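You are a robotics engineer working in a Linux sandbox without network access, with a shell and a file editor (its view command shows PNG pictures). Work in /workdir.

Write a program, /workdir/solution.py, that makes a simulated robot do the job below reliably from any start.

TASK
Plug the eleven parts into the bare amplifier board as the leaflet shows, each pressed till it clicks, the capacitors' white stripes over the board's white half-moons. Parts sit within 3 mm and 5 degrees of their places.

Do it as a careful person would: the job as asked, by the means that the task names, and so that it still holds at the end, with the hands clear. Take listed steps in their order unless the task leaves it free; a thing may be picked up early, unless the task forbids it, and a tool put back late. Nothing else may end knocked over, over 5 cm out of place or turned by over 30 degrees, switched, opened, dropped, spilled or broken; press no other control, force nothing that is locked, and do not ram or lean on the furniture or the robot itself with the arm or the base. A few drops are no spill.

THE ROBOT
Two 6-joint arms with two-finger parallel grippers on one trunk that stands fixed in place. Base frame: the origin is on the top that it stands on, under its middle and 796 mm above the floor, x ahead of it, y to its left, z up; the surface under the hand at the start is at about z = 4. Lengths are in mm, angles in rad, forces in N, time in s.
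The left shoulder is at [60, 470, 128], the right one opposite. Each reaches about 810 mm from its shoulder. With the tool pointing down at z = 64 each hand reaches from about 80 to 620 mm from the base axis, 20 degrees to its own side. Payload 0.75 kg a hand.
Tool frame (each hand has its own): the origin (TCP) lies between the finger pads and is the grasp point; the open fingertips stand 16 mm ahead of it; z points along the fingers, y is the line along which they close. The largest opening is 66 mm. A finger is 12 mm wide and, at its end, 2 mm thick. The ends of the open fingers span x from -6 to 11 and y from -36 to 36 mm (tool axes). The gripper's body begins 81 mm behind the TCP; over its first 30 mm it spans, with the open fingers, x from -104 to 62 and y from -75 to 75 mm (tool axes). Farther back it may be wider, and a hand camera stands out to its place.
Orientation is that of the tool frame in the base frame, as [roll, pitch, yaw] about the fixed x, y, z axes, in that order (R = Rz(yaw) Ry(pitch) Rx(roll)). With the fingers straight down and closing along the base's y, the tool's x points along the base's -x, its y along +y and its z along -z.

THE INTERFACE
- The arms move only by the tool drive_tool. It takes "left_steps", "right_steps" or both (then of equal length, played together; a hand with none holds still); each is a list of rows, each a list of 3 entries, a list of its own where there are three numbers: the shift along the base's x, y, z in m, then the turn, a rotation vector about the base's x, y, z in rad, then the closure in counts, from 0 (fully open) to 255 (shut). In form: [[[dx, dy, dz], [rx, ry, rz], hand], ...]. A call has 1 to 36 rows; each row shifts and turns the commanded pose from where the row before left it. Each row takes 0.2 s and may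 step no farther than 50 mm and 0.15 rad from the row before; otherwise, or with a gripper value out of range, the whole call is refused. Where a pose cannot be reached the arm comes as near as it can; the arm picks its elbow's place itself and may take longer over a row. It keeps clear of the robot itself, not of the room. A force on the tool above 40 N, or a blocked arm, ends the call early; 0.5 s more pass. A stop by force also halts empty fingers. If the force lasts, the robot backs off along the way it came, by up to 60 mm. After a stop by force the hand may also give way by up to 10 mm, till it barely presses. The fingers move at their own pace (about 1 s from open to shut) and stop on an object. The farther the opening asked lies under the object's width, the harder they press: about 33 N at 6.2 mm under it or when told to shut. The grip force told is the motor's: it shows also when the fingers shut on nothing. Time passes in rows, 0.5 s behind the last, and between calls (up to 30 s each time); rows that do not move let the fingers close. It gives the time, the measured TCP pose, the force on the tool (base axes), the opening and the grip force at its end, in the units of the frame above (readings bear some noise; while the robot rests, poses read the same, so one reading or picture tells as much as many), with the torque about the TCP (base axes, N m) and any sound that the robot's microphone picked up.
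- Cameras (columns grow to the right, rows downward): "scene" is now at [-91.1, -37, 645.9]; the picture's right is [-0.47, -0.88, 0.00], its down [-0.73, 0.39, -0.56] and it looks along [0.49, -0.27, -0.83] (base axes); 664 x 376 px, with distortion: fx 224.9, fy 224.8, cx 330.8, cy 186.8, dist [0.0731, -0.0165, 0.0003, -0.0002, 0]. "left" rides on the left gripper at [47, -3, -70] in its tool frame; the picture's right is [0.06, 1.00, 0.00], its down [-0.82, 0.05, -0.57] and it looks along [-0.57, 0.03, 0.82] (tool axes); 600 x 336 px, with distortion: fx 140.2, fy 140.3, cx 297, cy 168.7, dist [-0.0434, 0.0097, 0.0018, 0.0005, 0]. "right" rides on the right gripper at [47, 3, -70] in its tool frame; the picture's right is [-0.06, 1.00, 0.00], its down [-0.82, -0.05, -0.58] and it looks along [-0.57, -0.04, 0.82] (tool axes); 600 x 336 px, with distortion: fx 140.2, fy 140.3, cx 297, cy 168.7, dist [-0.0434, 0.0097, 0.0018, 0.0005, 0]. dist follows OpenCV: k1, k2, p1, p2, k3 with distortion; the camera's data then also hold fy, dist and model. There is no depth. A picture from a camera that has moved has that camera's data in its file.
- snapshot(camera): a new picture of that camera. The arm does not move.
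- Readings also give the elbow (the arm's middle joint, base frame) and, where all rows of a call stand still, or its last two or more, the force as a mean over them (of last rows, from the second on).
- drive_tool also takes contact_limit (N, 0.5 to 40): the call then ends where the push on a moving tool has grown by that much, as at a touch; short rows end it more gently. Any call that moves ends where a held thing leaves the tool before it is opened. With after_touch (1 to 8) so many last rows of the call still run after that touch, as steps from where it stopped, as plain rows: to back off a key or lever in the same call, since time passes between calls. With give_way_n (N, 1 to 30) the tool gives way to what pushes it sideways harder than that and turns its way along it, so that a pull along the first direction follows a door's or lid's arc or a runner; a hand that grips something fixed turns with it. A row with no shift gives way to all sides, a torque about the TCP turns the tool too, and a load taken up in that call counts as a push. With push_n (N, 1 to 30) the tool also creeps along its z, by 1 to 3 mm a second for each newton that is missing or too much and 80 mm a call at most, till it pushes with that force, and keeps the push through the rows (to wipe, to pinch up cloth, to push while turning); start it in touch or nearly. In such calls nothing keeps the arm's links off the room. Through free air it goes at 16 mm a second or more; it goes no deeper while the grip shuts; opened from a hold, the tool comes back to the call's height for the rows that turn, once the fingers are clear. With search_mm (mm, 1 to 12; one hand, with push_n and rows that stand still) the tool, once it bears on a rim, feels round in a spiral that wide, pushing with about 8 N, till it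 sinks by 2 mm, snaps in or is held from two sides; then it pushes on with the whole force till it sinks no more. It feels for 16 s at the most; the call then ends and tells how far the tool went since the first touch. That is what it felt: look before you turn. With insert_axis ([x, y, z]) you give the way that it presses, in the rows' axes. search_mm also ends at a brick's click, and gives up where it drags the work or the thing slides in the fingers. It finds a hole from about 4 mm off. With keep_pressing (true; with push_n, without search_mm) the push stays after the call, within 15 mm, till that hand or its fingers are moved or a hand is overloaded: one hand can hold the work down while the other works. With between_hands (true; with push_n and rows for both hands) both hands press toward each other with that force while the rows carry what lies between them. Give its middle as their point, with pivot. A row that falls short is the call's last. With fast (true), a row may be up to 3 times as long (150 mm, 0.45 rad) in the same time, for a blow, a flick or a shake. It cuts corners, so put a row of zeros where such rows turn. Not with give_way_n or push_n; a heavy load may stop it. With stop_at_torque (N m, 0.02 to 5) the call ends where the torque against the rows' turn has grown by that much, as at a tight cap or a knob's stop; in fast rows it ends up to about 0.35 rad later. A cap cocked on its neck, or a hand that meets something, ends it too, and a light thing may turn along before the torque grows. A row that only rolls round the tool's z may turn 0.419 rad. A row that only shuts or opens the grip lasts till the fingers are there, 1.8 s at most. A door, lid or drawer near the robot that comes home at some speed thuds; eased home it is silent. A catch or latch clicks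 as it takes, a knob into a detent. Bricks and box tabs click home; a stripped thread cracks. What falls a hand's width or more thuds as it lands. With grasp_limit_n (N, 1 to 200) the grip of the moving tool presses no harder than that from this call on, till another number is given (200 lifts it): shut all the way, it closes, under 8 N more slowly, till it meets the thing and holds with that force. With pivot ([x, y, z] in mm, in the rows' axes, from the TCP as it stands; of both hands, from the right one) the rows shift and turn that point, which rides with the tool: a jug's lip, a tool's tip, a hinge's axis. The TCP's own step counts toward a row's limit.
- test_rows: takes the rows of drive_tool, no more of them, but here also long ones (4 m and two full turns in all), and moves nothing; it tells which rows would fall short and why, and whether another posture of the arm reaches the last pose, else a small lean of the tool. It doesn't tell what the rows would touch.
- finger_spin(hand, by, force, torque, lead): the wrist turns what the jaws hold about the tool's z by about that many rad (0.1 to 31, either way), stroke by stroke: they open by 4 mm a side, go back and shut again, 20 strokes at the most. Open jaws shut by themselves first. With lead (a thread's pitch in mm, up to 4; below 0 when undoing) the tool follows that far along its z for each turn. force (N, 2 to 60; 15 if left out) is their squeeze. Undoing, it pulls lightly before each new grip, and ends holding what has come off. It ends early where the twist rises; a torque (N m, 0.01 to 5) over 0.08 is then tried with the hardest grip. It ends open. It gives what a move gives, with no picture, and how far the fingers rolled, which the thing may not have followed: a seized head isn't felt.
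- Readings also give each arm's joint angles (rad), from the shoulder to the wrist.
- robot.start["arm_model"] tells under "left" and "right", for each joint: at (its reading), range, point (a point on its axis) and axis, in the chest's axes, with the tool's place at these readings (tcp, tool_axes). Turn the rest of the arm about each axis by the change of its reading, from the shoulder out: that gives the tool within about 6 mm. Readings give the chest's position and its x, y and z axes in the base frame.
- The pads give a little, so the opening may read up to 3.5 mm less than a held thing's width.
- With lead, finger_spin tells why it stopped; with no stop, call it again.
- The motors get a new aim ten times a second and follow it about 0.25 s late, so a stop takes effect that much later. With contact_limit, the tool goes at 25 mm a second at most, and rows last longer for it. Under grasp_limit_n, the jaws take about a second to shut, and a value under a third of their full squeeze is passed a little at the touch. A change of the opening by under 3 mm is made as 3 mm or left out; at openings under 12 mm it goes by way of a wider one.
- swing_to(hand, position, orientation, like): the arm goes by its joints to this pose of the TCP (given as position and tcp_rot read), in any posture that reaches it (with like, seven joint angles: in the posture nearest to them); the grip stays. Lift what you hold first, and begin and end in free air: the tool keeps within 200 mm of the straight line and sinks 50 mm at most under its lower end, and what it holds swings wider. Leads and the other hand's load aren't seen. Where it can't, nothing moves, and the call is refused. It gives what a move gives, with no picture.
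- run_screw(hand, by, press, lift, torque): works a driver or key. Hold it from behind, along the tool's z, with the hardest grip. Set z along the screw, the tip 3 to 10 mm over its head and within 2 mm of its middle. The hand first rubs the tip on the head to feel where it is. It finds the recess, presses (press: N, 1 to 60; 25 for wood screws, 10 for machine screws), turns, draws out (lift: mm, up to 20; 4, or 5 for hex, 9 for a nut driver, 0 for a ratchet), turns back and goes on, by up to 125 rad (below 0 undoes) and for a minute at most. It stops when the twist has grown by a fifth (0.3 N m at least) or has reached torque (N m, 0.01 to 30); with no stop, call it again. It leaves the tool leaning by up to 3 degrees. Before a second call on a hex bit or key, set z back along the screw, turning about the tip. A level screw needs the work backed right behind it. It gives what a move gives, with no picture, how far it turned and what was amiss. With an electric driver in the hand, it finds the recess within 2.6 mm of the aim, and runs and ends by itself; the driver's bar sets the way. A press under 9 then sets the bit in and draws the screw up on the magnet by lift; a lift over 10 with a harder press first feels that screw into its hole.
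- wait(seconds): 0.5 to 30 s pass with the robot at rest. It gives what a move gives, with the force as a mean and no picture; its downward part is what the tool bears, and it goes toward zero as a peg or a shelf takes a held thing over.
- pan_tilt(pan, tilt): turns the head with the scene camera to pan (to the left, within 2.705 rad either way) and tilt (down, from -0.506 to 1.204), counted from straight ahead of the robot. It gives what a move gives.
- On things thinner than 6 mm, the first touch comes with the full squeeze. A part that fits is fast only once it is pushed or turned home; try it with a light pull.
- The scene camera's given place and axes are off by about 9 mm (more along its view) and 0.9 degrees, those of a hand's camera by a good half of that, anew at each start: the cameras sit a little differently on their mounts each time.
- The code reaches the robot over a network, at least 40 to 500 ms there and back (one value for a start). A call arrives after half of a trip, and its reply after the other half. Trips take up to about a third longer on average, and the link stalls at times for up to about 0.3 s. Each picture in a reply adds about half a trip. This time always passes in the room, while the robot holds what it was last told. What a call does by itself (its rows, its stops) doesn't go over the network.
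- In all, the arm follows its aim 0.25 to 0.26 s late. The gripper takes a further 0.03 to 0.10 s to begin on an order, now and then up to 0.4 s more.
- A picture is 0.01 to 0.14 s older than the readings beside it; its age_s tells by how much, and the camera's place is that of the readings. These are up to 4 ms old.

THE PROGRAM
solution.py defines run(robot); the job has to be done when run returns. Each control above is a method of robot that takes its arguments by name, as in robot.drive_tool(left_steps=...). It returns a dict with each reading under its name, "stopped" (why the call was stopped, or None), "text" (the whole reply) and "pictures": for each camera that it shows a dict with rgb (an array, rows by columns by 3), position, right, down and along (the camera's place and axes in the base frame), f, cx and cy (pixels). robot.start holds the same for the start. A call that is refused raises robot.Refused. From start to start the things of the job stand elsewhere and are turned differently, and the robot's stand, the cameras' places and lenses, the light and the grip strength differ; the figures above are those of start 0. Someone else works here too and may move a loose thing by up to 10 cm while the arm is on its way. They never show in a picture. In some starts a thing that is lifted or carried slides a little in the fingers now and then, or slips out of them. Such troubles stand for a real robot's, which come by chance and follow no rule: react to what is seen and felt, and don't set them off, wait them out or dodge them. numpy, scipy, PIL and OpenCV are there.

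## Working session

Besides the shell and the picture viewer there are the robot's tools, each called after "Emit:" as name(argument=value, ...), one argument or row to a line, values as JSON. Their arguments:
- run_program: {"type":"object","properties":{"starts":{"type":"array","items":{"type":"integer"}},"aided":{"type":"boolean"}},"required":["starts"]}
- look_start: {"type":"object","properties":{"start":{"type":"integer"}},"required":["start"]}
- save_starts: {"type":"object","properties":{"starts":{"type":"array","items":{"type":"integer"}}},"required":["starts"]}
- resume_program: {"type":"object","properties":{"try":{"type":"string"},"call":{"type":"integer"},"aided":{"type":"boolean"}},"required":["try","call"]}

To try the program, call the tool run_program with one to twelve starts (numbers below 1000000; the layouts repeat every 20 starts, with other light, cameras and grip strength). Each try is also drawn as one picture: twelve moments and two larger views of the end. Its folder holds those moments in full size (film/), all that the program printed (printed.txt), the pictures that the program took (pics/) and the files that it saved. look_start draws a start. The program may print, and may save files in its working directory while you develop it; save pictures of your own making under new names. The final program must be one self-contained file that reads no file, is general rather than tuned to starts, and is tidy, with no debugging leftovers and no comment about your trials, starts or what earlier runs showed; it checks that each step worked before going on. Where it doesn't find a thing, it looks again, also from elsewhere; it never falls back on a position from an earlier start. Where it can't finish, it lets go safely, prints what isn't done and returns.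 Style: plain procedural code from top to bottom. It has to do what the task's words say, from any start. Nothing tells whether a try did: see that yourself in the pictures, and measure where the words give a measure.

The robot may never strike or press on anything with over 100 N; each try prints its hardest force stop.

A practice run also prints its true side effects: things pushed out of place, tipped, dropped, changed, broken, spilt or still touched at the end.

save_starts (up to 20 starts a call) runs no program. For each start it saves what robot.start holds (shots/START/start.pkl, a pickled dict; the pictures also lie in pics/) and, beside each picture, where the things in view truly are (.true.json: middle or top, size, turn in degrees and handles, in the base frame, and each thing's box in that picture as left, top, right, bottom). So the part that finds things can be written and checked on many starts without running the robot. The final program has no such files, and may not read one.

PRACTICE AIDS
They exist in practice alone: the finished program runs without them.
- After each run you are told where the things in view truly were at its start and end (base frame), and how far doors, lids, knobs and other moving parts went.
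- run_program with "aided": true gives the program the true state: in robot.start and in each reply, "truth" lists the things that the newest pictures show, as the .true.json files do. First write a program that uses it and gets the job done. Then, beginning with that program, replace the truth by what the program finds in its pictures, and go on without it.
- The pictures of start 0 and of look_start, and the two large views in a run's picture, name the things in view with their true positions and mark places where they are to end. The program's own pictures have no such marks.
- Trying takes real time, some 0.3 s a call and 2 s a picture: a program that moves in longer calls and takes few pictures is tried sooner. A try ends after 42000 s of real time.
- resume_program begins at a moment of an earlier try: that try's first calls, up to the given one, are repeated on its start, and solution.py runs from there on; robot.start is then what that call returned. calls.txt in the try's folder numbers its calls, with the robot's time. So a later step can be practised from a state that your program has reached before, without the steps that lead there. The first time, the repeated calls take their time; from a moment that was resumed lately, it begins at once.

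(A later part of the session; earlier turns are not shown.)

Emit:
run_program(
  starts=[52,42,46,41,47,44],
)

```text
start 52: the program ran to its end; ended at 1503 s after 593 calls; force stops 2, the hardest at 43 N; side effects: amp big1 is still touched; picture: runs/011_start52/film.png
truly, at the start (base frame, mm): bare amplifier board in its holder middle [357.0, -105.0, 16.0], turned -90.0 degrees; yellow transformer middle [386.0, 138.0, 25.0], turned -91.0 degrees; tall black striped capacitor middle [387.0, -255.0, 29.0], turned 90.0 degrees; tall black striped capacitor middle [383.0, 38.0, 29.0], turned -91.0 degrees; upright cooling block middle [387.0, -355.0, 27.0], turned -90.0 degrees; copper choke coil middle [387.0, -305.0, 23.0], turned -90.0 degrees; red film capacitor middle [324.0, 90.0, 23.0], turned -91.0 degrees; short blue striped capacitor middle [384.0, 88.0, 24.0], turned 89.0 degrees; orange speaker relay middle [326.0, 140.0, 22.0], turned -91.0 degrees; orange speaker relay middle [327.0, -279.0, 22.0], turned -90.0 degrees; green terminal block middle [323.0, 40.0, 21.0], turned -91.0 degrees; green terminal block middle [327.0, -331.0, 21.0], turned -90.0 degrees; pink slotted parts stand middle [354.0, 89.0, 10.0], turned -91.0 degrees; amplifier leaflet middle [513.0, -37.0, 147.0], turned -90.0 degrees; black test probe middle [233.0, -49.0, 6.0], turned 91.0 degrees; red test probe middle [269.0, -64.0, 6.0], turned 87.0 degrees
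truly, at the end (base frame, mm): bare amplifier board in its holder middle [358.0, -104.0, 16.0], turned -91.0 degrees; yellow transformer middle [395.0, -47.0, 34.0], turned -91.0 degrees; tall black striped capacitor middle [394.0, -93.0, 44.0], turned -87.0 degrees; tall black striped capacitor middle [378.0, 36.0, 29.0], turned -93.0 degrees; upright cooling block middle [393.0, -171.0, 36.0], turned 89.0 degrees; copper choke coil middle [359.0, -46.0, 32.0], turned -90.0 degrees; red film capacitor middle [358.0, -95.0, 32.0], turned -91.0 degrees; short blue striped capacitor middle [357.0, -150.0, 33.0], turned -91.0 degrees; orange speaker relay middle [322.0, -82.0, 31.0], turned -91.0 degrees; orange speaker relay middle [323.0, -42.0, 32.0], turned -91.0 degrees; green terminal block middle [321.0, -168.0, 30.0], turned -91.0 degrees; green terminal block middle [322.0, -124.0, 30.0], turned -91.0 degrees; amplifier leaflet middle [513.0, -37.0, 147.0], turned -90.0 degrees; red test probe middle [269.0, -64.0, 6.0], turned 87.0 degrees; black test probe middle [233.0, -49.0, 6.0], turned 91.0 degrees; pink slotted parts stand middle [351.0, 87.0, 10.0], turned -93.0 degrees
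truly, parts that move: multimeter range dial turns from -120 (shut) to 80 (open) degrees: 0 at the start, 0 to 0 on the way, 0 at the end; multimeter needle turns from -3 (shut) to 96 (open) degrees: -0 at the start, -0 to -0 on the way, -0 at the end; desoldering pump plunger slides from 0 (shut) to 85 (open) mm: -0 at the start, -0 to -0 on the way, -0 at the end
cap
fast 9 1502

start 42: the program ran to its end; ended at 1501 s after 604 calls; force stops 2, the hardest at 42 N; side effects: lead red was pushed out of place; lead red is still touched; lead black is still touched; picture: runs/011_start42/film.png
truly, at the start (base frame, mm): bare amplifier board in its holder middle [357.0, -105.0, 16.0], turned -90.0 degrees; yellow transformer middle [387.0, 145.0, 25.0], turned -90.0 degrees; tall black striped capacitor middle [387.0, -255.0, 29.0], turned 90.0 degrees; tall black striped capacitor middle [282.0, 85.0, 12.0], turned -125.0 degrees; upright cooling block middle [387.0, -355.0, 27.0], turned -90.0 degrees; copper choke coil middle [387.0, -305.0, 23.0], turned -90.0 degrees; red film capacitor middle [327.0, 95.0, 23.0], turned -90.0 degrees; short blue striped capacitor middle [387.0, 95.0, 24.0], turned 90.0 degrees; orange speaker relay middle [327.0, 145.0, 22.0], turned -90.0 degrees; orange speaker relay middle [327.0, -279.0, 22.0], turned -90.0 degrees; green terminal block middle [327.0, 45.0, 21.0], turned -90.0 degrees; green terminal block middle [327.0, -331.0, 21.0], turned -90.0 degrees; pink slotted parts stand middle [357.0, 95.0, 10.0], turned -90.0 degrees; amplifier leaflet middle [513.0, -37.0, 147.0], turned -90.0 degrees; white slotted parts stand middle [357.0, -305.0, 10.0], turned -90.0 degrees; cream power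 strip middle [409.0, 253.0, 17.0], turned -147.0 degrees
truly, at the end (base frame, mm): bare amplifier board in its holder middle [160.0, -271.0, 12.0], turned -150.0 degrees; yellow transformer middle [389.0, 149.0, 25.0], turned -91.0 degrees; tall black striped capacitor middle [305.0, -312.0, 29.0], turned 118.0 degrees; tall black striped capacitor middle [282.0, 85.0, 12.0], turned -125.0 degrees; upright cooling block middle [352.0, -399.0, 27.0], turned -62.0 degrees; copper choke coil middle [328.0, -356.0, 23.0], turned -61.0 degrees; red film capacitor middle [328.0, 100.0, 23.0], turned -91.0 degrees; short blue striped capacitor middle [388.0, 99.0, 24.0], turned 89.0 degrees; orange speaker relay middle [327.0, 37.0, 22.0], turned 90.0 degrees; orange speaker relay middle [193.0, -226.0, 29.0], turned -178.0 degrees; green terminal block middle [86.0, -272.0, 26.0], turned 30.0 degrees; green terminal block middle [124.0, -250.0, 26.0], turned -150.0 degrees; pink slotted parts stand middle [358.0, 100.0, 10.0], turned -91.0 degrees; black test probe middle [212.0, -114.0, 6.0], turned 62.0 degrees; red test probe middle [219.0, -126.0, 6.0], turned 59.0 degrees; blue test lead middle [181.0, -381.0, 7.0]
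truly, parts that move: multimeter range dial turns from -120 (shut) to 80 (open) degrees: 0 at the start, 0 to 0 on the way, 0 at the end; multimeter needle turns from -3 (shut) to 96 (open) degrees: -0 at the start, -0 to -0 on the way, -0 at the end; desoldering pump plunger slides from 0 (shut) to 85 (open) mm: -0 at the start, -0 to -0 on the way, -0 at the end
cap
fast 2 1501

start 46: the program ran to its end; ended at 1506 s after 560 calls; force stops 1, the hardest at 43 N; side effects: amp big1 is still touched; picture: runs/011_start46/film.png
truly, at the start (base frame, mm): bare amplifier board in its holder middle [357.0, -105.0, 16.0], turned -90.0 degrees; yellow transformer middle [387.0, 145.0, 25.0], turned -90.0 degrees; tall black striped capacitor middle [387.0, -255.0, 29.0], turned 90.0 degrees; tall black striped capacitor middle [387.0, 45.0, 29.0], turned -90.0 degrees; upright cooling block middle [387.0, -355.0, 27.0], turned -90.0 degrees; copper choke coil middle [387.0, -305.0, 23.0], turned -90.0 degrees; red film capacitor middle [279.0, 67.0, 8.0], turned 179.0 degrees; short blue striped capacitor middle [387.0, 95.0, 24.0], turned 90.0 degrees; orange speaker relay middle [327.0, 145.0, 22.0], turned -90.0 degrees; orange speaker relay middle [327.0, -279.0, 22.0], turned -90.0 degrees; green terminal block middle [327.0, 45.0, 21.0], turned -90.0 degrees; green terminal block middle [327.0, -331.0, 21.0], turned -90.0 degrees; amplifier leaflet middle [513.0, -37.0, 147.0], turned -90.0 degrees; pink slotted parts stand middle [357.0, 95.0, 10.0], turned -90.0 degrees; white slotted parts stand middle [357.0, -305.0, 10.0], turned -90.0 degrees; red test probe middle [269.0, -64.0, 6.0], turned 87.0 degrees
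truly, at the end (base frame, mm): bare amplifier board in its holder middle [352.0, -98.0, 16.0], turned -91.0 degrees; yellow transformer middle [389.0, -41.0, 34.0], turned -91.0 degrees; tall black striped capacitor middle [388.0, -89.0, 42.0], turned -92.0 degrees; tall black striped capacitor middle [393.0, 42.0, 29.0], turned -89.0 degrees; upright cooling block middle [386.0, -165.0, 36.0], turned -92.0 degrees; copper choke coil middle [353.0, -40.0, 32.0], turned -88.0 degrees; red film capacitor middle [352.0, -89.0, 32.0], turned 89.0 degrees; short blue striped capacitor middle [351.0, -145.0, 33.0], turned -91.0 degrees; orange speaker relay middle [316.0, -76.0, 31.0], turned -91.0 degrees; orange speaker relay middle [317.0, -36.0, 31.0], turned -91.0 degrees; green terminal block middle [314.0, -162.0, 30.0], turned -92.0 degrees; green terminal block middle [315.0, -118.0, 30.0], turned -92.0 degrees; amplifier leaflet middle [513.0, -37.0, 147.0], turned -90.0 degrees; red test probe middle [269.0, -64.0, 6.0], turned 87.0 degrees; black test probe middle [233.0, -49.0, 6.0], turned 91.0 degrees; pink slotted parts stand middle [362.0, 91.0, 10.0], turned -89.0 degrees
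truly, parts that move: multimeter range dial turns from -120 (shut) to 80 (open) degrees: 0 at the start, 0 to 0 on the way, 0 at the end; multimeter needle turns from -3 (shut) to 96 (open) degrees: -0 at the start, -0 to -0 on the way, -0 at the end; desoldering pump plunger slides from 0 (shut) to 85 (open) mm: -0 at the start, -0 to -0 on the way, -0 at the end
cap
fast 9 1505

start 41: the program ran to its end; ended at 1501 s after 523 calls; force stops 0; side effects: amp relay7 is still touched; picture: runs/011_start41/film.png
truly, at the start (base frame, mm): bare amplifier board in its holder middle [357.0, -105.0, 16.0], turned -90.0 degrees; yellow transformer middle [387.0, 145.0, 25.0], turned -90.0 degrees; tall black striped capacitor middle [386.0, -257.0, 29.0], turned 87.0 degrees; tall black striped capacitor middle [387.0, 45.0, 29.0], turned -90.0 degrees; upright cooling block middle [382.0, -357.0, 27.0], turned -93.0 degrees; copper choke coil middle [384.0, -307.0, 23.0], turned -93.0 degrees; red film capacitor middle [327.0, 95.0, 23.0], turned -90.0 degrees; short blue striped capacitor middle [295.0, 11.0, 11.0], turned 90.0 degrees; orange speaker relay middle [327.0, 145.0, 22.0], turned -90.0 degrees; orange speaker relay middle [325.0, -279.0, 22.0], turned -93.0 degrees; green terminal block middle [327.0, 45.0, 21.0], turned -90.0 degrees; green terminal block middle [323.0, -330.0, 21.0], turned -93.0 degrees; white slotted parts stand middle [354.0, -306.0, 10.0], turned -93.0 degrees; pink slotted parts stand middle [357.0, 95.0, 10.0], turned -90.0 degrees; amplifier leaflet middle [513.0, -37.0, 147.0], turned -90.0 degrees; solder spool middle [471.0, -295.0, 26.0], turned -65.0 degrees
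truly, at the end (base frame, mm): bare amplifier board in its holder middle [347.0, -104.0, 16.0], turned -85.0 degrees; yellow transformer middle [386.0, 144.0, 25.0], turned -91.0 degrees; tall black striped capacitor middle [386.0, -257.0, 29.0], turned 87.0 degrees; tall black striped capacitor middle [385.0, 44.0, 29.0], turned -91.0 degrees; upright cooling block middle [382.0, -357.0, 27.0], turned -93.0 degrees; copper choke coil middle [384.0, -307.0, 23.0], turned -93.0 degrees; red film capacitor middle [326.0, 95.0, 23.0], turned -91.0 degrees; short blue striped capacitor middle [294.0, 11.0, 11.0], turned 179.0 degrees; orange speaker relay middle [309.0, -84.0, 36.0], turned -86.0 degrees; orange speaker relay middle [306.0, -46.0, 31.0], turned 95.0 degrees; green terminal block middle [316.0, -171.0, 30.0], turned 94.0 degrees; green terminal block middle [312.0, -127.0, 30.0], turned -85.0 degrees; red test probe middle [269.0, -64.0, 6.0], turned 87.0 degrees; black test probe middle [233.0, -49.0, 6.0], turned 91.0 degrees; pink slotted parts stand middle [355.0, 95.0, 10.0], turned -91.0 degrees; amplifier leaflet middle [513.0, -37.0, 147.0], turned -90.0 degrees
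truly, parts that move: multimeter range dial turns from -120 (shut) to 80 (open) degrees: 0 at the start, 0 to 0 on the way, 0 at the end; multimeter needle turns from -3 (shut) to 96 (open) degrees: -0 at the start, -0 to -0 on the way, -0 at the end
cap
fast 3 1500

start 47: the program ran to its end; ended at 1501 s after 588 calls; force stops 6, the hardest at 45 N; side effects: amp relay7 is still touched; picture: runs/011_start47/film.png
truly, at the start (base frame, mm): bare amplifier board in its holder middle [357.0, -155.0, 16.0], turned -90.0 degrees; yellow transformer middle [387.0, 95.0, 25.0], turned -90.0 degrees; tall black striped capacitor middle [380.0, -298.0, 29.0], turned 96.0 degrees; tall black striped capacitor middle [387.0, -5.0, 29.0], turned -90.0 degrees; upright cooling block middle [390.0, -397.0, 27.0], turned -84.0 degrees; copper choke coil middle [385.0, -347.0, 23.0], turned -84.0 degrees; red film capacitor middle [427.0, -13.0, 12.0], turned -90.0 degrees; short blue striped capacitor middle [243.0, 29.0, 7.0], turned 108.0 degrees; orange speaker relay middle [327.0, 64.0, 22.0], turned -83.0 degrees; orange speaker relay middle [323.0, -327.0, 22.0], turned -84.0 degrees; green terminal block middle [327.0, -5.0, 21.0], turned -90.0 degrees; green terminal block middle [328.0, -379.0, 21.0], turned -84.0 degrees; pink slotted parts stand middle [357.0, 45.0, 10.0], turned -90.0 degrees; black test probe middle [233.0, -99.0, 6.0], turned 91.0 degrees; red test probe middle [269.0, -114.0, 6.0], turned 87.0 degrees; amplifier leaflet middle [513.0, -87.0, 147.0], turned -90.0 degrees
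truly, at the end (base frame, mm): bare amplifier board in its holder middle [354.0, -157.0, 16.0], turned -88.0 degrees; yellow transformer middle [387.0, 92.0, 25.0], turned -90.0 degrees; tall black striped capacitor middle [381.0, -298.0, 29.0], turned 95.0 degrees; tall black striped capacitor middle [386.0, -8.0, 29.0], turned -90.0 degrees; upright cooling block middle [390.0, -397.0, 27.0], turned -85.0 degrees; copper choke coil middle [385.0, -347.0, 23.0], turned -85.0 degrees; red film capacitor middle [428.0, -13.0, 10.0], turned -90.0 degrees; short blue striped capacitor middle [243.0, 29.0, 7.0], turned 108.0 degrees; orange speaker relay middle [317.0, -136.0, 37.0], turned -88.0 degrees; orange speaker relay middle [316.0, -96.0, 31.0], turned -88.0 degrees; green terminal block middle [319.0, -179.0, 30.0], turned -88.0 degrees; green terminal block middle [320.0, -223.0, 30.0], turned 92.0 degrees; red test probe middle [269.0, -114.0, 6.0], turned 87.0 degrees; black test probe middle [233.0, -99.0, 6.0], turned 91.0 degrees; pink slotted parts stand middle [357.0, 42.0, 10.0], turned -90.0 degrees; amplifier leaflet middle [513.0, -87.0, 147.0], turned -90.0 degrees
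truly, parts that move: multimeter range dial turns from -120 (shut) to 80 (open) degrees: 0 at the start, 0 to 0 on the way, 0 at the end; multimeter needle turns from -3 (shut) to 96 (open) degrees: -0 at the start, -0 to -0 on the way, -0 at the end
cap
fast 3 1500

start 44: the program ran to its end; ended at 1501 s after 497 calls; force stops 1, the hardest at 40 N; side effects: amp relay7 is still touched; picture: runs/011_start44/film.png
truly, at the start (base frame, mm): bare amplifier board in its holder middle [357.0, -105.0, 16.0], turned -90.0 degrees; yellow transformer middle [274.0, 27.0, 12.0], turned -105.0 degrees; tall black striped capacitor middle [389.0, -260.0, 29.0], turned 90.0 degrees; tall black striped capacitor middle [387.0, 45.0, 29.0], turned -90.0 degrees; upright cooling block middle [390.0, -360.0, 27.0], turned -90.0 degrees; copper choke coil middle [390.0, -310.0, 23.0], turned -90.0 degrees; red film capacitor middle [332.0, 5.0, 10.0], turned -103.0 degrees; short blue striped capacitor middle [385.0, 11.0, 10.0], turned -101.0 degrees; orange speaker relay middle [327.0, 145.0, 22.0], turned -90.0 degrees; orange speaker relay middle [329.0, -284.0, 22.0], turned -90.0 degrees; green terminal block middle [286.0, 71.0, 10.0], turned 95.0 degrees; green terminal block middle [330.0, -336.0, 21.0], turned -90.0 degrees; amplifier leaflet middle [513.0, -37.0, 147.0], turned -90.0 degrees; pink slotted parts stand middle [357.0, 95.0, 10.0], turned -90.0 degrees; red test probe middle [269.0, -64.0, 6.0], turned 87.0 degrees; black test probe middle [233.0, -49.0, 6.0], turned 91.0 degrees
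truly, at the end (base frame, mm): bare amplifier board in its holder middle [349.0, -101.0, 16.0], turned -89.0 degrees; yellow transformer middle [274.0, 27.0, 12.0], turned -105.0 degrees; tall black striped capacitor middle [389.0, -260.0, 29.0], turned 90.0 degrees; tall black striped capacitor middle [387.0, 46.0, 29.0], turned -90.0 degrees; upright cooling block middle [390.0, -360.0, 27.0], turned -90.0 degrees; copper choke coil middle [390.0, -310.0, 23.0], turned -90.0 degrees; red film capacitor middle [332.0, 7.0, 10.0], turned -94.0 degrees; short blue striped capacitor middle [385.0, 11.0, 10.0], turned -101.0 degrees; orange speaker relay middle [313.0, -81.0, 59.0], turned -89.0 degrees; orange speaker relay middle [313.0, -40.0, 32.0], turned -89.0 degrees; green terminal block middle [314.0, -165.0, 30.0], turned 90.0 degrees; green terminal block middle [313.0, -121.0, 30.0], turned -90.0 degrees; red test probe middle [269.0, -64.0, 6.0], turned 87.0 degrees; black test probe middle [233.0, -49.0, 6.0], turned 91.0 degrees; pink slotted parts stand middle [358.0, 96.0, 10.0], turned -90.0 degrees; amplifier leaflet middle [513.0, -37.0, 147.0], turned -90.0 degrees
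truly, parts that move: multimeter range dial turns from -120 (shut) to 80 (open) degrees: 0 at the start, 0 to 0 on the way, 0 at the end; multimeter needle turns from -3 (shut) to 96 (open) degrees: -0 at the start, -0 to -0 on the way, -0 at the end
cap
fast 3 1500
```

```bash
cd /workdir && cut -c1-170 runs/011_start52/trace.txt | head -230
```

```text
  1    2.4  - swing left T[210. 350. 230.]/180/180 = None 
  2    4.1  - swing right T[ 210. -350.  230.]/180/180 = None 
  6   10.2  - set_opening right 26 =  op 26.1
  8   11.9  - set_opening right 66.00 =  op 65.9
 38   70.5  - set_opening left 26 =  op 26.1
 40   72.5  - set_opening left 66.00 =  op 65.9
 69  121.8  - take_stock [31] = None 
           termi@T[ 328.4 -327.8   16. ]/0/0 1.19
           termi@T[321.2  43.6  15.8]/0/0 1.28
           relay@T[ 327.8 -275.8   16. ]/0/0 1.25
           relay@T[323.  143.5  15.9]/0/0 1.12
           trans@T[382.9 142.2  16.1]/0/-1 1.22
           film @T[322.   93.5  15.9]/0/0 1.14
           choke@T[ 387.9 -301.3   16.1]/0/0 1.53
           blue @T[382.   92.6  16. ]/0/177 1.00
           tall @T[381.5  42.4  15.9]/0/1 1.24
           tall @T[ 387.7 -250.8   16.1]/0/-179 1.20
           coole@T[ 388.2 -351.    16.3]/0/0 1.49
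 69  121.8  > fill 0
 69  121.8   - plan termi@T[ 328.4 -327.8   16. ]/0/0 0 = plan(1.01 right w24) 
 69  121.8   - plan termi@T[321.2  43.6  15.8]/0/0 0 = plan(1.16 right w24) 
 69  121.8   > pick termi@T[ 328.4 -327.8   16. ]/0/0 right T[ 3.4  0.  20. ]/180/180 24.00
 71  158.1    - set_opening right 40.00 =  op 40.2
 73  160.7    - refit termi@T[ 328.3 -327.5   16.2]/0/0 [view] = True [-0.1  0.3  0.1] [-0.  -0.   0.1] g2.85 m0.20 n593
 75  162.3    - refit termi@T[ 328.2 -327.7   16.2]/0/0 [view] = True [-0.1 -0.1 -0. ] [-0.  -0.  -0.1] g2.82 m0.25 n764
 76  165.8      lower miss [0.2 0.8 0.2] [1.3, 0.8, 2.7]
 77  167.0    - set_opening right 0 =  op 22.6
 78  168.4   < pick = True 
 79  168.4   - measure_grip right view = None [ 4.6  0.  -3.9] [-0.  10.2  0.1] op 22.6  g3.24 m0.47 n966 g3.24 m0.47 n966
 79  168.4   > put right boardT[ 320.3 -121.7   25.3]/0/0
 81  172.8    - measure_grip right view = None [-4.9 -0.1  5. ] [-0.2 -8.6  0. ] op 22.6  g1.09 m0.19 n831 g1.09 m0.19 n831
 81  172.8    - track_board view 12 = True [-0.2 -0.2  0.2] [ 0.  0. -0.]
 83  179.5    - poke right boardT[ 320.1 -121.8   25.5]/0/0 [3.50 0 0] = [ 4.17  1.08 -0.  ] z 4.6 F [-2.4, -3.0, 16.2] toolx [-1. -0.]
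 84  179.5    - measure_grip right view = None [ 0.8  0.  -0. ] [ 0.2 -0.  -0.1] op 22.6  g1.14 m0.53 n1141 g1.41 m0.21 n811
 84  179.5    - track_board view 3 = True [0.2 0.1 0.2] [0. 0. 0.]
 85  184.8    - poke right boardT[ 320.3 -121.8   25.6]/0/0 [-0.37 -0.52 -0.  ] = [ 0.19  0.61 -0.  ] z 1.2 F [0.7, 1.2, 8.0] toolx [-1.  0.]
 86  186.2        !! right snap None 
 86  186.2    - bear right [ 3.42 -0.05 18.9 ] 16 =  moved [-0.6 -0.7 -1.3] F [2.5, 3.1, 22.1]
 87  188.0    - bear right [ 3.4  0.  12. ] 0 =  moved [ 0.   0.1 -0.1] F [-0.2, -0.2, -3.6]
 88  189.5    - set_opening right 34.80 =  op 34.7
 89  191.3   < put = True 
 89  191.3  < fill = True 
 89  191.3  > fill 1
 89  191.3   - plan termi@T[321.2  43.6  15.8]/0/0 1 = plan(1.15 right w24) 
 89  191.3   > pick termi@T[321.2  43.6  15.8]/0/0 right T[-3.4  0.  20. ]/180/0 24.00
 90  192.2    - set_opening right 40.00 =  op 39.8
 92  198.7    - refit termi@T[320.9  43.4  16. ]/0/0 [view] = True [-0.3 -0.1  0.2] [ 0.  -0.   0.7] g2.78 m0.45 n595
 94  200.5    - refit termi@T[321.1  43.3  16. ]/0/0 [view] = True [ 0.2 -0.1 -0. ] [ 0.  -0.  -0.5] g2.66 m0.49 n743
 95  204.3      lower miss [0.2 0.6 0.3] [0.6, 1.0, 1.4]
 96  205.5    - set_opening right 0 =  op 22.6
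 97  207.1   < pick = True 
 98  207.1   - measure_grip right view = None [ 6.5  0.2 -5.8] [ 0.1 11.9  0. ] op 22.6  g3.62 m0.94 n1028 g3.69 m0.91 n1038
 98  207.1   > set_aside right
101  219.9       !! right None stopped in row 11 (right hand): the force on the tool passed its limit at 42 N (the readings are from after th 
101  219.9      lower miss [1.7 1.8 6.1] [-0.9, -1.4, -0.5]
102  220.9    - bear right [ 3.4  0.  12. ] 0 =  moved [0.4 0.4 0.1] F [1.3, 2.2, -2.3]
103  221.9    - set_opening right 34.80 =  op 34.7
104  223.8   < set_aside = None 
113  252.3    - swing right T[ 184.4 -205.1   69.9]/146/-89 = None 
114  252.3   - inspect termi@None = None termi@None merit -1.00
114  252.3   > look_round
116  261.4     - track_board view 110 = True [-0.  -0.3 -0.5] [0. 0. 0.]
116  261.4    - locate_board right = view 
129  288.9     - track_board view 110 = True [0.1 0.7 0.3] [ 0.  0. -0.]
129  288.9    - locate_board left = view 
145  312.3     - refit relay@T[ 327.8 -275.6   16. ]/0/1 [15] 0.60 = True [0.  0.1 0.1] [0.  0.  0.4] g2.64 m0.26 n1502
145  312.3     - refit relay@T[323.1 143.3  16. ]/0/0 [15] 0.60 = True [ 0.1 -0.2  0. ] [ 0.  -0.  -0.1] g2.62 m0.29 n1550
145  312.3     - refit trans@T[383.3 142.4  16.1]/0/-1 [15] 0.60 = True [0.4 0.2 0. ] [-0. -0.  0.] g2.77 m0.42 n2893
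145  312.3     - refit film @T[322.1  93.3  16. ]/0/0 [15] 0.60 = True [ 0.2 -0.2  0. ] [-0.  -0.1 -0.3] g2.86 m0.19 n1607
145  312.3     - refit choke@T[ 388.  -301.3   16.1]/0/0 [15] 0.60 = True [ 0.1  0.  -0.1] [-0. -0.  0.] g3.82 m0.11 n925
145  312.3     - refit blue @T[382.1  92.5  16. ]/0/177 [15] 0.60 = True [ 0.1 -0.1  0. ] [-0.  -0.  -0.8] g2.09 m0.58 n754
145  312.3     - refit tall @T[381.7  42.3  15.9]/0/2 [15] 0.60 = True [ 0.2 -0.2 -0. ] [ 0.1 -0.1  0.8] g2.93 m0.42 n1832
145  312.3     - refit tall @T[ 387.7 -251.1   16.1]/0/178 [15] 0.60 = True [-0.  -0.3 -0. ] [-0.  -0.1 -2.7] g3.28 m0.25 n1616
145  312.3     - refit coole@T[ 388.4 -351.2   16.1]/0/0 [15] 0.60 = True [ 0.2 -0.2 -0.2] [-0. -0.  0.] g0.97 m0.30 n2164
145  312.3    - take_stock [15] = None 
           termi@T[ 196.9 -210.5    5.2]/89/-50 1.51
           relay@T[ 327.8 -275.6   16. ]/0/1 1.25
           relay@T[323.1 143.3  16. ]/0/0 1.12
           trans@T[383.3 142.4  16.1]/0/-1 1.22
           film @T[322.1  93.3  16. ]/0/0 1.14
           choke@T[ 388.  -301.3   16.1]/0/0 1.53
           blue @T[382.1  92.5  16. ]/0/177 1.00
           tall @T[381.7  42.3  15.9]/0/2 1.24
           tall @T[ 387.7 -251.1   16.1]/0/178 1.20
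           coole@T[ 388.4 -351.2   16.1]/0/0 1.49
145  312.3   < look_round = None 
145  312.3   - plan termi@T[ 196.9 -210.5    5.2]/89/-50 1 = plan(4.02 right w24) 
145  312.3   > pick termi@T[ 196.9 -210.5    5.2]/89/-50 right T[-14.1   0.   14.4]/104/180 24.00
147  327.6    - set_opening right 40.00 =  op 39.8
149  330.2    - refit termi@T[ 197.  -210.9    5.4]/90/-132 [view] = True [ 0.1 -0.4  0.1] [0.  0.5 0.6] g3.24 m0.19 n653
151  331.8    - refit termi@T[ 196.9 -210.9    5.4]/90/-144 [view] = True [-0.1  0.1  0. ] [-0.1  0.2 -0.3] g3.17 m0.17 n829
152  334.9      lower miss [-0.8 -0.2  0.2] [0.3, 0.8, 2.2]
153  336.1    - set_opening right 0 =  op 22.6
154  337.5   < pick = True 
155  337.5   - measure_grip right view = None [-0.1 -0.  -0. ] [-0.  0.  0.] op 22.6  g3.55 m0.24 n847 g3.52 m0.25 n855
155  337.5   > put right tableT[192.4  97.2   5.8]/90/180
157  345.7    - measure_grip right view = None [ 0.2 -0.1  0.1] [ 0.  0. -0.] op 22.6  g4.52 m0.17 n835 g4.46 m0.19 n846
159  352.4      lower miss [-0.4 -0.1 -0.6] [-0.2, -1.1, 7.8]
160  353.9    - bear right [ 3.4  0.  12. ] 0 =  moved [ 0.1  0.1 -0.1] F [1.9, 9.2, 3.2]
161  354.9    - set_opening right 34.80 =  op 34.7
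162  356.5   < put = True 
168  375.7   - inspect termi@T[193.6  97.5   5.8]/91/-8 = None termi@T[193.6  97.5   5.8]/91/-8 merit 1.52
168  375.7   - plan termi@T[193.6  97.5   5.8]/91/-8 1 = plan(3.04 left w24) 
168  375.7   > pick termi@T[193.6  97.5   5.8]/91/-8 left T[-14.3   0.   14.1]/135/0 24.00
169  378.7    - set_opening left 40.00 =  op 40.2
172  388.9    - refit termi@T[193.9  97.2   5.4]/89/-104 [view] = True [ 0.3 -0.3 -0.4] [-0.1  1.8 -0.1] g3.58 m0.51 n854
174  390.5    - refit termi@T[193.9  97.2   5.4]/89/-104 [view] = True [0. 0. 0.] [0. 0. 0.] g0.00 m0.00 n0
175  393.6      lower miss [-0.2  0.8  0.5] [-0.2, -0.2, 2.3]
176  394.9    - set_opening left 0 =  op 22.6
177  396.5   < pick = True 
178  396.5   - measure_grip left view = None [-0.8 -0.   0.8] [ 0. -0. -0.] op 22.6  g3.62 m0.50 n621 g3.62 m0.50 n621
178  396.5   > put left slotT[322.  35.  16.]/0/0
180  404.5    - measure_grip left view = None [ 0.1  0.  -0.1] [ 0. -0. -0.] op 22.6  g2.63 m0.70 n659 g2.63 m0.69 n658
180  404.5    - track_stand dict view [321.97  35.03  16.03] = True [0. 0. 0.] [0. 0. 0.]
182  410.9    - poke left slotT[322.  35.  16.]/0/0 [-5.50 0 0] = [-5.05 -0.59 -0.  ] z 4.7 F [-1.1, -0.5, 4.8] toolx [ 0.7 -0. ]
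183  410.9    - measure_grip left view = None [-0.2 -0.  -0.2] [-0.  0.  0.] op 22.6  g2.32 m0.68 n592 g2.31 m0.68 n590
183  410.9    - track_stand dict view [321.97  35.03  16.03] = True [-0.7  0.   0. ] [0. 0. 0.]
184  416.2    - poke left slotT[321.2  35.   16. ]/0/0 [-0.23  0.37  0.  ] = [0.21 1.52 0.  ] z 0.7 F [0.0, -0.6, 1.8] toolx [ 0.7 -0. ]
185  417.4    - bear left [ 0.69 -0.05 19.26] 6 =  moved [-0.1  0.2 -0.4] F [0.4, -1.3, 5.9]
186  418.9    - bear left [ 3.4  0.  12. ] 0 =  moved [-0.   0.3  0.3] F [-0.1, 0.7, -0.9]
187  419.9    - set_opening left 34.80 =  op 34.7
189  421.8    - refit termi@T[321.5  37.1  16. ]/0/0 [view] = True [ 0.2  0.1 -0.6] [-0.  -0.   0.3] g2.35 m0.50 n428
189  421.8   < put = True 
189  421.8   - plan termi@T[321.5  37.1  16. ]/0/0 1 = plan(1.10 right w12) 
189  421.8   > pick termi@T[321.5  37.1  16. ]/0/0 right T[ 0.   3.4 20. ]/180/-90 12.00
191  428.9    - set_opening right 28.00 =  op 27.7
193  434.0    - refit termi@T[321.5  37.3  16. ]/0/0 [view] = True [ 0.   0.1 -0. ] [ 0.   0.  -0.3] g2.10 m0.20 n510
195  435.6    - refit termi@T[321.4  37.1  16. ]/0/0 [view] = True [-0.1 -0.2 -0. ] [0.  0.  0.3] g2.09 m0.18 n640
196  440.2      lower miss [-0.4 -1.   1.9] [-0.1, 1.8, 2.4]
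197  445.4      lower miss [-0.5 -0.8  1.4] [0.8, 2.3, 2.4]
198  446.6    - set_opening right 0 =  op 10.9
199  448.5   < pick = True 
200  448.5   - measure_grip right view = None [-0.2 -0.1  0. ] [ 0.  0. -0.] op 10.9  g2.88 m0.20 n623 g2.91 m0.19 n621
200  448.5   > put right boardT[ 320.8 -165.4   25.4]/0/0
202  453.9    - measure_grip right view = None [-0.  0.  0.] [-0.  0. -0.] op 10.9  g1.70 m0.13 n645 g1.69 m0.14 n646
202  453.9    - track_board view 12 = True [ 0.3 -0.4 -0.1] [ 0.   0.  -0.2]
204  459.8    - poke right boardT[ 320.8 -165.6   25.3]/0/0 [3.50 0 0] = [ 2.66  0.81 -0.  ] z 5.5 F [-1.5, -3.3, 18.0] toolx [-0. -1.]
205  459.8    - measure_grip right view = None [-8.2  0.2 -6.3] [ 0.2 -2.9  0. ] op 10.9  g1.79 m0.26 n709 g1.79 m0.26 n713
205  459.8    - track_board view 3 = True [-0.3  0.1 -0. ] [0.  0.  0.1]
206  464.7    - poke right boardT[ 320.7 -165.6   25.3]/0/0 [ 0.38 -0.39  0.  ] = [ 1.39 -0.28  0.  ] z 12.1 F [-6.1, -7.5, 27.6] toolx [ 0. -1.]
207  468.7    - poke right boardT[ 320.7 -165.6   25.3]/0/0 [-0.09 -0.29 -0.  ] = [ 0.45 -0.26 -0.  ] z 12.1 F [-5.5, -6.5, 29.6] toolx [-0. -1.]
208  472.7    - poke right boardT[ 320.7 -165.6   25.3]/0/0 [-0.44 -0.03 -0.  ] = [ 1.53  0.72 -0.  ] z 12.1 F [-5.7, -6.1, 29.7] toolx [-0. -1.]
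209  476.8    - poke right boardT[ 320.7 -165.6   25.3]/0/0 [-0.86 -0.07 -0.  ] = [0.82 0.51 0.  ] z 12.0 F [-4.9, -6.6, 30.6] toolx [ 0. -1.]
210  480.8    - poke right boardT[ 320.7 -165.6   25.3]/0/0 [-1.21 -0.42 -0.  ] = [-0.    0.77  0.  ] z 11.9 F [-5.3, -5.6, 30.8] toolx [ 0. -1.]
211  484.8    - poke right boardT[ 320.7 -165.6   25.3]/0/0 [-1.54 -0.87  0.  ] = [-0.11  0.09  0.  ] z 12.0 F [-4.4, -4.6, 27.9] toolx [ 0. -1.]
212  488.9    - poke right boardT[ 320.7 -165.6   25.3]/0/0 [-1.68 -1.2   0.  ] = [-0.06 -0.1   0.  ] z 11.9 F [-5.2, -4.7, 28.5] toolx [ 0. -1.]
213  492.9    - poke right boardT[ 320.7 -165.6   25.3]/0/0 [-2.25 -0.74 -0.01] = [ 0.66  0.74 -0.01] z 11.8 F [-4.8, -6.6, 30.3] toolx [-0. -1.]
214  496.9    - poke right boardT[ 320.7 -165.6   25.3]/0/0 [-2.61 -0.9  -0.01] = [-0.65 -0.07 -0.01] z 11.8 F [-5.0, -5.9, 29.9] toolx [-0. -1.]
215  501.0    - poke right boardT[ 320.7 -165.6   25.3]/0/0 [-1.76 -2.27 -0.01] = [ 0.38 -1.28 -0.01] z 12.0 F [-4.7, -6.0, 31.0] toolx [-0. -1.]
216  505.0    - poke right boardT[ 320.7 -165.6   25.3]/0/0 [-3.08 -0.72  0.01] = [-1.29  0.4   0.01] z 11.9 F [-5.2, -4.6, 29.4] toolx [ 0. -1.]
217  509.0    - poke right boardT[ 320.7 -165.6   25.3]/0/0 [-2.22 -2.34 -0.01] = [ 0.02 -2.13 -0.01] z 11.7 F [-5.2, -6.0, 31.8] toolx [-0. -1.]
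218  513.0    - poke right boardT[ 320.7 -165.6   25.3]/0/0 [-1.86  0.99  0.01] = [0.97 1.55 0.01] z 11.7 F [-5.6, -6.7, 31.9] toolx [ 0. -1.]
219  517.1    - poke right boardT[ 320.7 -165.6   25.3]/0/0 [-3.27 -1.44  0.01] = [-0.9  -0.49  0.01] z 11.8 F [-5.5, -6.4, 30.7] toolx [ 0. -1.]
220  518.9   < put = False 
220  518.9   > set_aside right
223  527.7       !! right None stopped in row 11 (right hand): the force on the tool passed its limit at 43 N (the readings are from after th 
223  527.7      lower miss [2.7 1.2 5.6] [-0.9, -1.3, -0.2]
224  528.8    - bear right [ 3.4  0.  12. ] 0 =  moved [0.3 0.4 0.1] F [0.4, 0.4, -1.8]
225  529.8    - set_opening right 23.10 =  op 22.6
226  531.6   < set_aside = None 
234  559.0    - swing right T[ 203.5 -211.9   49.9]/165/0 = None 
235  559.0   - inspect termi@None = None termi@None merit 0.40
235  559.0   > look_round
237  568.9     - track_board view 110 = True [-0.1 -0.2  0. ] [0.  0.  0.1]
237  568.9    - locate_board right = view 
250  593.7     - track_board view 110 = True [0.  0.2 0.2] [0. 0. 0.]
250  593.7    - locate_board left = view 
266  617.6     - refit relay@T[ 327.8 -275.7   16. ]/0/0 [15] 0.60 = True [-0.  -0.  -0.1] [ 0.  -0.  -0.8] g2.60 m0.29 n1606
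266  617.6     - refit relay@T[323.3 143.6  15.9]/0/-1 [15] 0.60 = True [ 0.1  0.2 -0. ] [ 0.  -0.  -0.1] g2.54 m0.27 n1468
266  617.6     - refit trans@T[383.1 142.6  16.1]/0/-1 [15] 0.60 = True [-0.2  0.2 -0. ] [ 0.   0.  -0.2] g2.71 m0.39 n3326
266  617.6     - refit film @T[322.1  93.6  15.9]/0/0 [15] 0.60 = True [-0.   0.3 -0. ] [ 0.  -0.1  0.1] g2.63 m0.19 n2083
266  617.6     - refit choke@T[ 388.  -301.3   16.1]/0/0 [15] 0.60 = True [-0.  -0.1 -0. ] [-0.  0.  0.] g3.52 m0.18 n740
266  617.6     - refit blue @T[382.2  92.6  16. ]/0/176 [15] 0.60 = True [ 0.   0.1 -0. ] [ 0.  -0.  -0.2] g2.13 m0.49 n810
266  617.6     - refit tall @T[381.7  42.4  15.9]/0/2 [15] 0.60 = True [0.  0.1 0. ] [ 0.   0.  -0.3] g3.22 m0.43 n1876
266  617.6     - refit tall @T[ 388.2 -250.8   16. ]/0/179 [15] 0.60 = True [ 0.5  0.2 -0. ] [-0.  -0.1  1.1] g2.98 m0.31 n1214
266  617.6     - refit coole@T[ 388.5 -351.    16.1]/0/0 [15] 0.60 = True [ 0.   0.2 -0. ] [-0.  -0.  -0.4] g1.47 m0.35 n1817
266  617.6    - take_stock [15] = None 
           termi@T[ 186.9 -201.2    5.8]/90/-79 1.63
           relay@T[ 327.8 -275.7   16. ]/0/0 1.25
           relay@T[323.3 143.6  15.9]/0/-1 1.12
           trans@T[383.1 142.6  16.1]/0/-1 1.22
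           film @T[322.1  93.6  15.9]/0/0 1.14
           choke@T[ 388.  -301.3   16.1]/0/0 1.53
           blue @T[382.2  92.6  16. ]/0/176 1.00
           tall @T[381.7  42.4  15.9]/0/2 1.24
           tall @T[ 388.2 -250.8   16. ]/0/179 1.20
           coole@T[ 388.5 -351.    16.1]/0/0 1.49
266  617.6   < look_round = None 
266  617.6   - plan termi@T[ 186.9 -201.2    5.8]/90/-79 1 = plan(5.08 right w22) 
266  617.6   > pick termi@T[ 186.9 -201.2    5.8]/90/-79 right T[-13.5  -3.4   5. ]/90/89 22.00
268  634.0    - set_opening right 38.00 =  op 37.8
270  637.1    - refit termi@T[ 187.1 -200.9    5.6]/90/-105 [view] = True [ 0.1  0.3 -0.1] [ 0.4  0.2 -0.3] g3.27 m0.17 n695
272  638.5    - refit termi@T[ 187.2 -201.     5.6]/89/123 [view] = True [ 0.1 -0.1 -0.1] [0.5 0.1 0.3] g3.22 m0.13 n860
273  641.7      lower miss [-0.8  0.8  0.4] [1.2, 1.3, 2.9]
274  642.9    - set_opening right 0 =  op 14.8
275  644.8    - set_opening right 28.00 =  op 27.7
276  646.6   < pick = False 
280  657.3   - inspect termi@T[ 186.6 -204.1    5.9]/91/-87 = None termi@T[ 186.6 -204.1    5.9]/91/-87 merit 1.53
280  657.3   - plan termi@T[ 186.6 -204.1    5.9]/91/-87 1 = plan(5.22 right w22) 
280  657.3   > pick termi@T[ 186.6 -204.1    5.9]/91/-87 right T[-14.    0.2   5. ]/90/-75 22.00
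281  661.8    - set_opening right 38.00 =  op 37.8
283  666.7    - refit termi@T[ 186.5 -204.2    5.7]/91/-69 [view] = True [-0.1 -0.1 -0.1] [-0.3 -0.5  0.5] g3.62 m0.21 n774
285  668.1    - refit termi@T[ 186.  -204.     5.6]/91/-79 [view] = True [-0.5  0.1 -0.2] [0.1 0.3 0.1] g3.53 m0.18 n911
286  671.3      lower miss [-0.2 -0.5  0. ] [1.5, 0.4, 6.2]
287  672.5    - set_opening right 0 =  op 20.7
288  674.3   < pick = True 
289  674.3   - measure_grip right view = None [-0.6 -0.3  0.2] [-0.   0.   0.1] op 20.7  g4.65 m0.29 n921 g4.58 m0.32 n928
289  674.3   > put right tableT[178.7 102.8   5.8]/90/-45
291  682.4    - measure_grip right view = None [ 0.2 -0.  -0.1] [-0.  0.  0.] op 20.7  g4.24 m0.17 n947 g4.24 m0.17 n947
293  689.2      lower miss [ 0.8  0.4 -0.3] [0.1, -0.4, 7.7]
294  690.6    - bear right [ 3.4  0.  12. ] 0 =  moved [0.1 0.2 0.1] F [1.0, 4.6, 0.2]
295  692.5    - set_opening right 32.90 =  op 32.8
296  694.5   < put = True 
302  714.8   - inspect termi@T[179.6 103.6   5.1]/90/68 = None termi@T[179.6 103.6   5.1]/90/68 merit 1.54
302  714.8   - plan termi@T[179.6 103.6   5.1]/90/68 1 = plan(2.98 right w24) 
302  714.8   > pick termi@T[179.6 103.6   5.1]/90/68 right T[-14.3   0.   14.1]/135/0 24.00
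304  721.7    - set_opening right 40.00 =  op 39.8
306  727.9    - refit termi@T[178.  104.3   5.1]/88/-29 [view] = True [-1.6  0.7  0. ] [-1.2 -0.7 -0.8] g3.88 m0.28 n992
308  729.5    - refit termi@T[177.9 104.4   5.3]/88/-42 [view] = True [-0.1  0.   0.2] [-0.5 -0.1  0.1] g3.81 m0.32 n995
309  734.0      lower miss [ 1.1 -0.1  0.9] [1.7, 1.1, 1.8]
310  735.0    - set_opening right 0 =  op 22.6
311  736.6   < pick = True 
312  736.6   - measure_grip right view = None [-0.8 -0.2  0.8] [-0. -0.  0.] op 22.6  g4.38 m0.42 n755 g4.39 m0.42 n754
312  736.6   > put right slotT[321.   34.2  16. ]/0/0
314  743.2    - measure_grip right view = None [ 0.   0.3 -6.5] [ -0.  -11.8   0. ] op 22.6  g2.98 m0.49 n901 g2.99 m0.48 n898
314  743.2    - track_stand dict view [320.97  34.17  16.  ] = True [0. 0. 0.] [0. 0. 0.]
316  750.9    - poke right slotT[321.   34.2  16. ]/0/0 [5.50 0 0] = [7.25 0.23 0.  ] z 7.3 F [-1.3, -5.3, 11.3] toolx [0.6 0. ]
317  750.9    - measure_grip right view = None [ 1.6 -0.2  4.5] [-0.1 10.9  0. ] op 22.6  g2.34 m0.44 n778 g2.34 m0.45 n779
317  750.9    - track_stand dict view [320.97  34.17  16.  ] = True [ 0.2 -0.   0. ] [0. 0. 0.]
318  758.3    - poke right slotT[321.2  34.2  16. ]/0/0 [-0.89 -0.04 -0.  ] = [0.96 0.6  0.  ] z 4.4 F [-0.7, 1.7, 7.1] toolx [0.7 0. ]
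```

```bash
cd /workdir && ls -la --time-style=full-iso runs/011_start*/ | grep -E "trace|calls|film.png|:$" | cut -c24-; for s in 52 42 46 41 47 44; do tail -1 runs/011_start$s/trace.txt; ls runs/011_start$s/pics/*.png | wc -l; ls -l --time-style=full-iso runs/011_start$s/pics | sed -n '2p;$p' | cut -c30-; done; nproc
```

```text
nt    11782 1970-01-01 00:00:00.000000000 +0000 calls.txt
nt  1796537 1970-01-01 00:00:00.000000000 +0000 film.png
nt    45673 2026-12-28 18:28:48.992687300 +0000 trace.txt

nt     13468 1970-01-01 00:00:00.000000000 +0000 calls.txt
nt   1801994 1970-01-01 00:00:00.000000000 +0000 film.png
nt     36684 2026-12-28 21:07:12.609088147 +0000 trace.txt

nt    11169 1970-01-01 00:00:00.000000000 +0000 calls.txt
nt  1732020 1970-01-01 00:00:00.000000000 +0000 film.png
nt    39383 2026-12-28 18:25:36.793670027 +0000 trace.txt

nt    12619 1970-01-01 00:00:00.000000000 +0000 calls.txt
nt  1807996 1970-01-01 00:00:00.000000000 +0000 film.png
nt    44707 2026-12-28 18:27:49.436684788 +0000 trace.txt

nt    13217 1970-01-01 00:00:00.000000000 +0000 calls.txt
nt  1760210 1970-01-01 00:00:00.000000000 +0000 film.png
nt    44653 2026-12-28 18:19:39.319057681 +0000 trace.txt

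nt     13321 1970-01-01 00:00:00.000000000 +0000 calls.txt
nt   1809380 1970-01-01 00:00:00.000000000 +0000 film.png
nt     46361 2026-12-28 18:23:57.940675024 +0000 trace.txt
593 1502.8  cpu 174.518677969
166
72 1970-01-01 00:00:00.000000000 +0000 000_left.json
02 1970-01-01 00:00:00.000000000 +0000 647_right.png
604 1501.2  cpu 287.478508636
221
73 1970-01-01 00:00:00.000000000 +0000 000_left.json
91 1970-01-01 00:00:00.000000000 +0000 662_left.png
560 1505.8  cpu 162.920260211
143
71 1970-01-01 00:00:00.000000000 +0000 000_left.json
33 1970-01-01 00:00:00.000000000 +0000 619_right.png
523 1500.8  cpu 154.98760294
122
70 1970-01-01 00:00:00.000000000 +0000 000_left.json
76 1970-01-01 00:00:00.000000000 +0000 576_right.png
588 1500.8  cpu 165.475624643
154
69 1970-01-01 00:00:00.000000000 +0000 000_left.json
90 1970-01-01 00:00:00.000000000 +0000 633_right.png
497 1500.4  cpu 148.52755033699998
127
72 1970-01-01 00:00:00.000000000 +0000 000_left.json
38 1970-01-01 00:00:00.000000000 +0000 553_right.png
2
```

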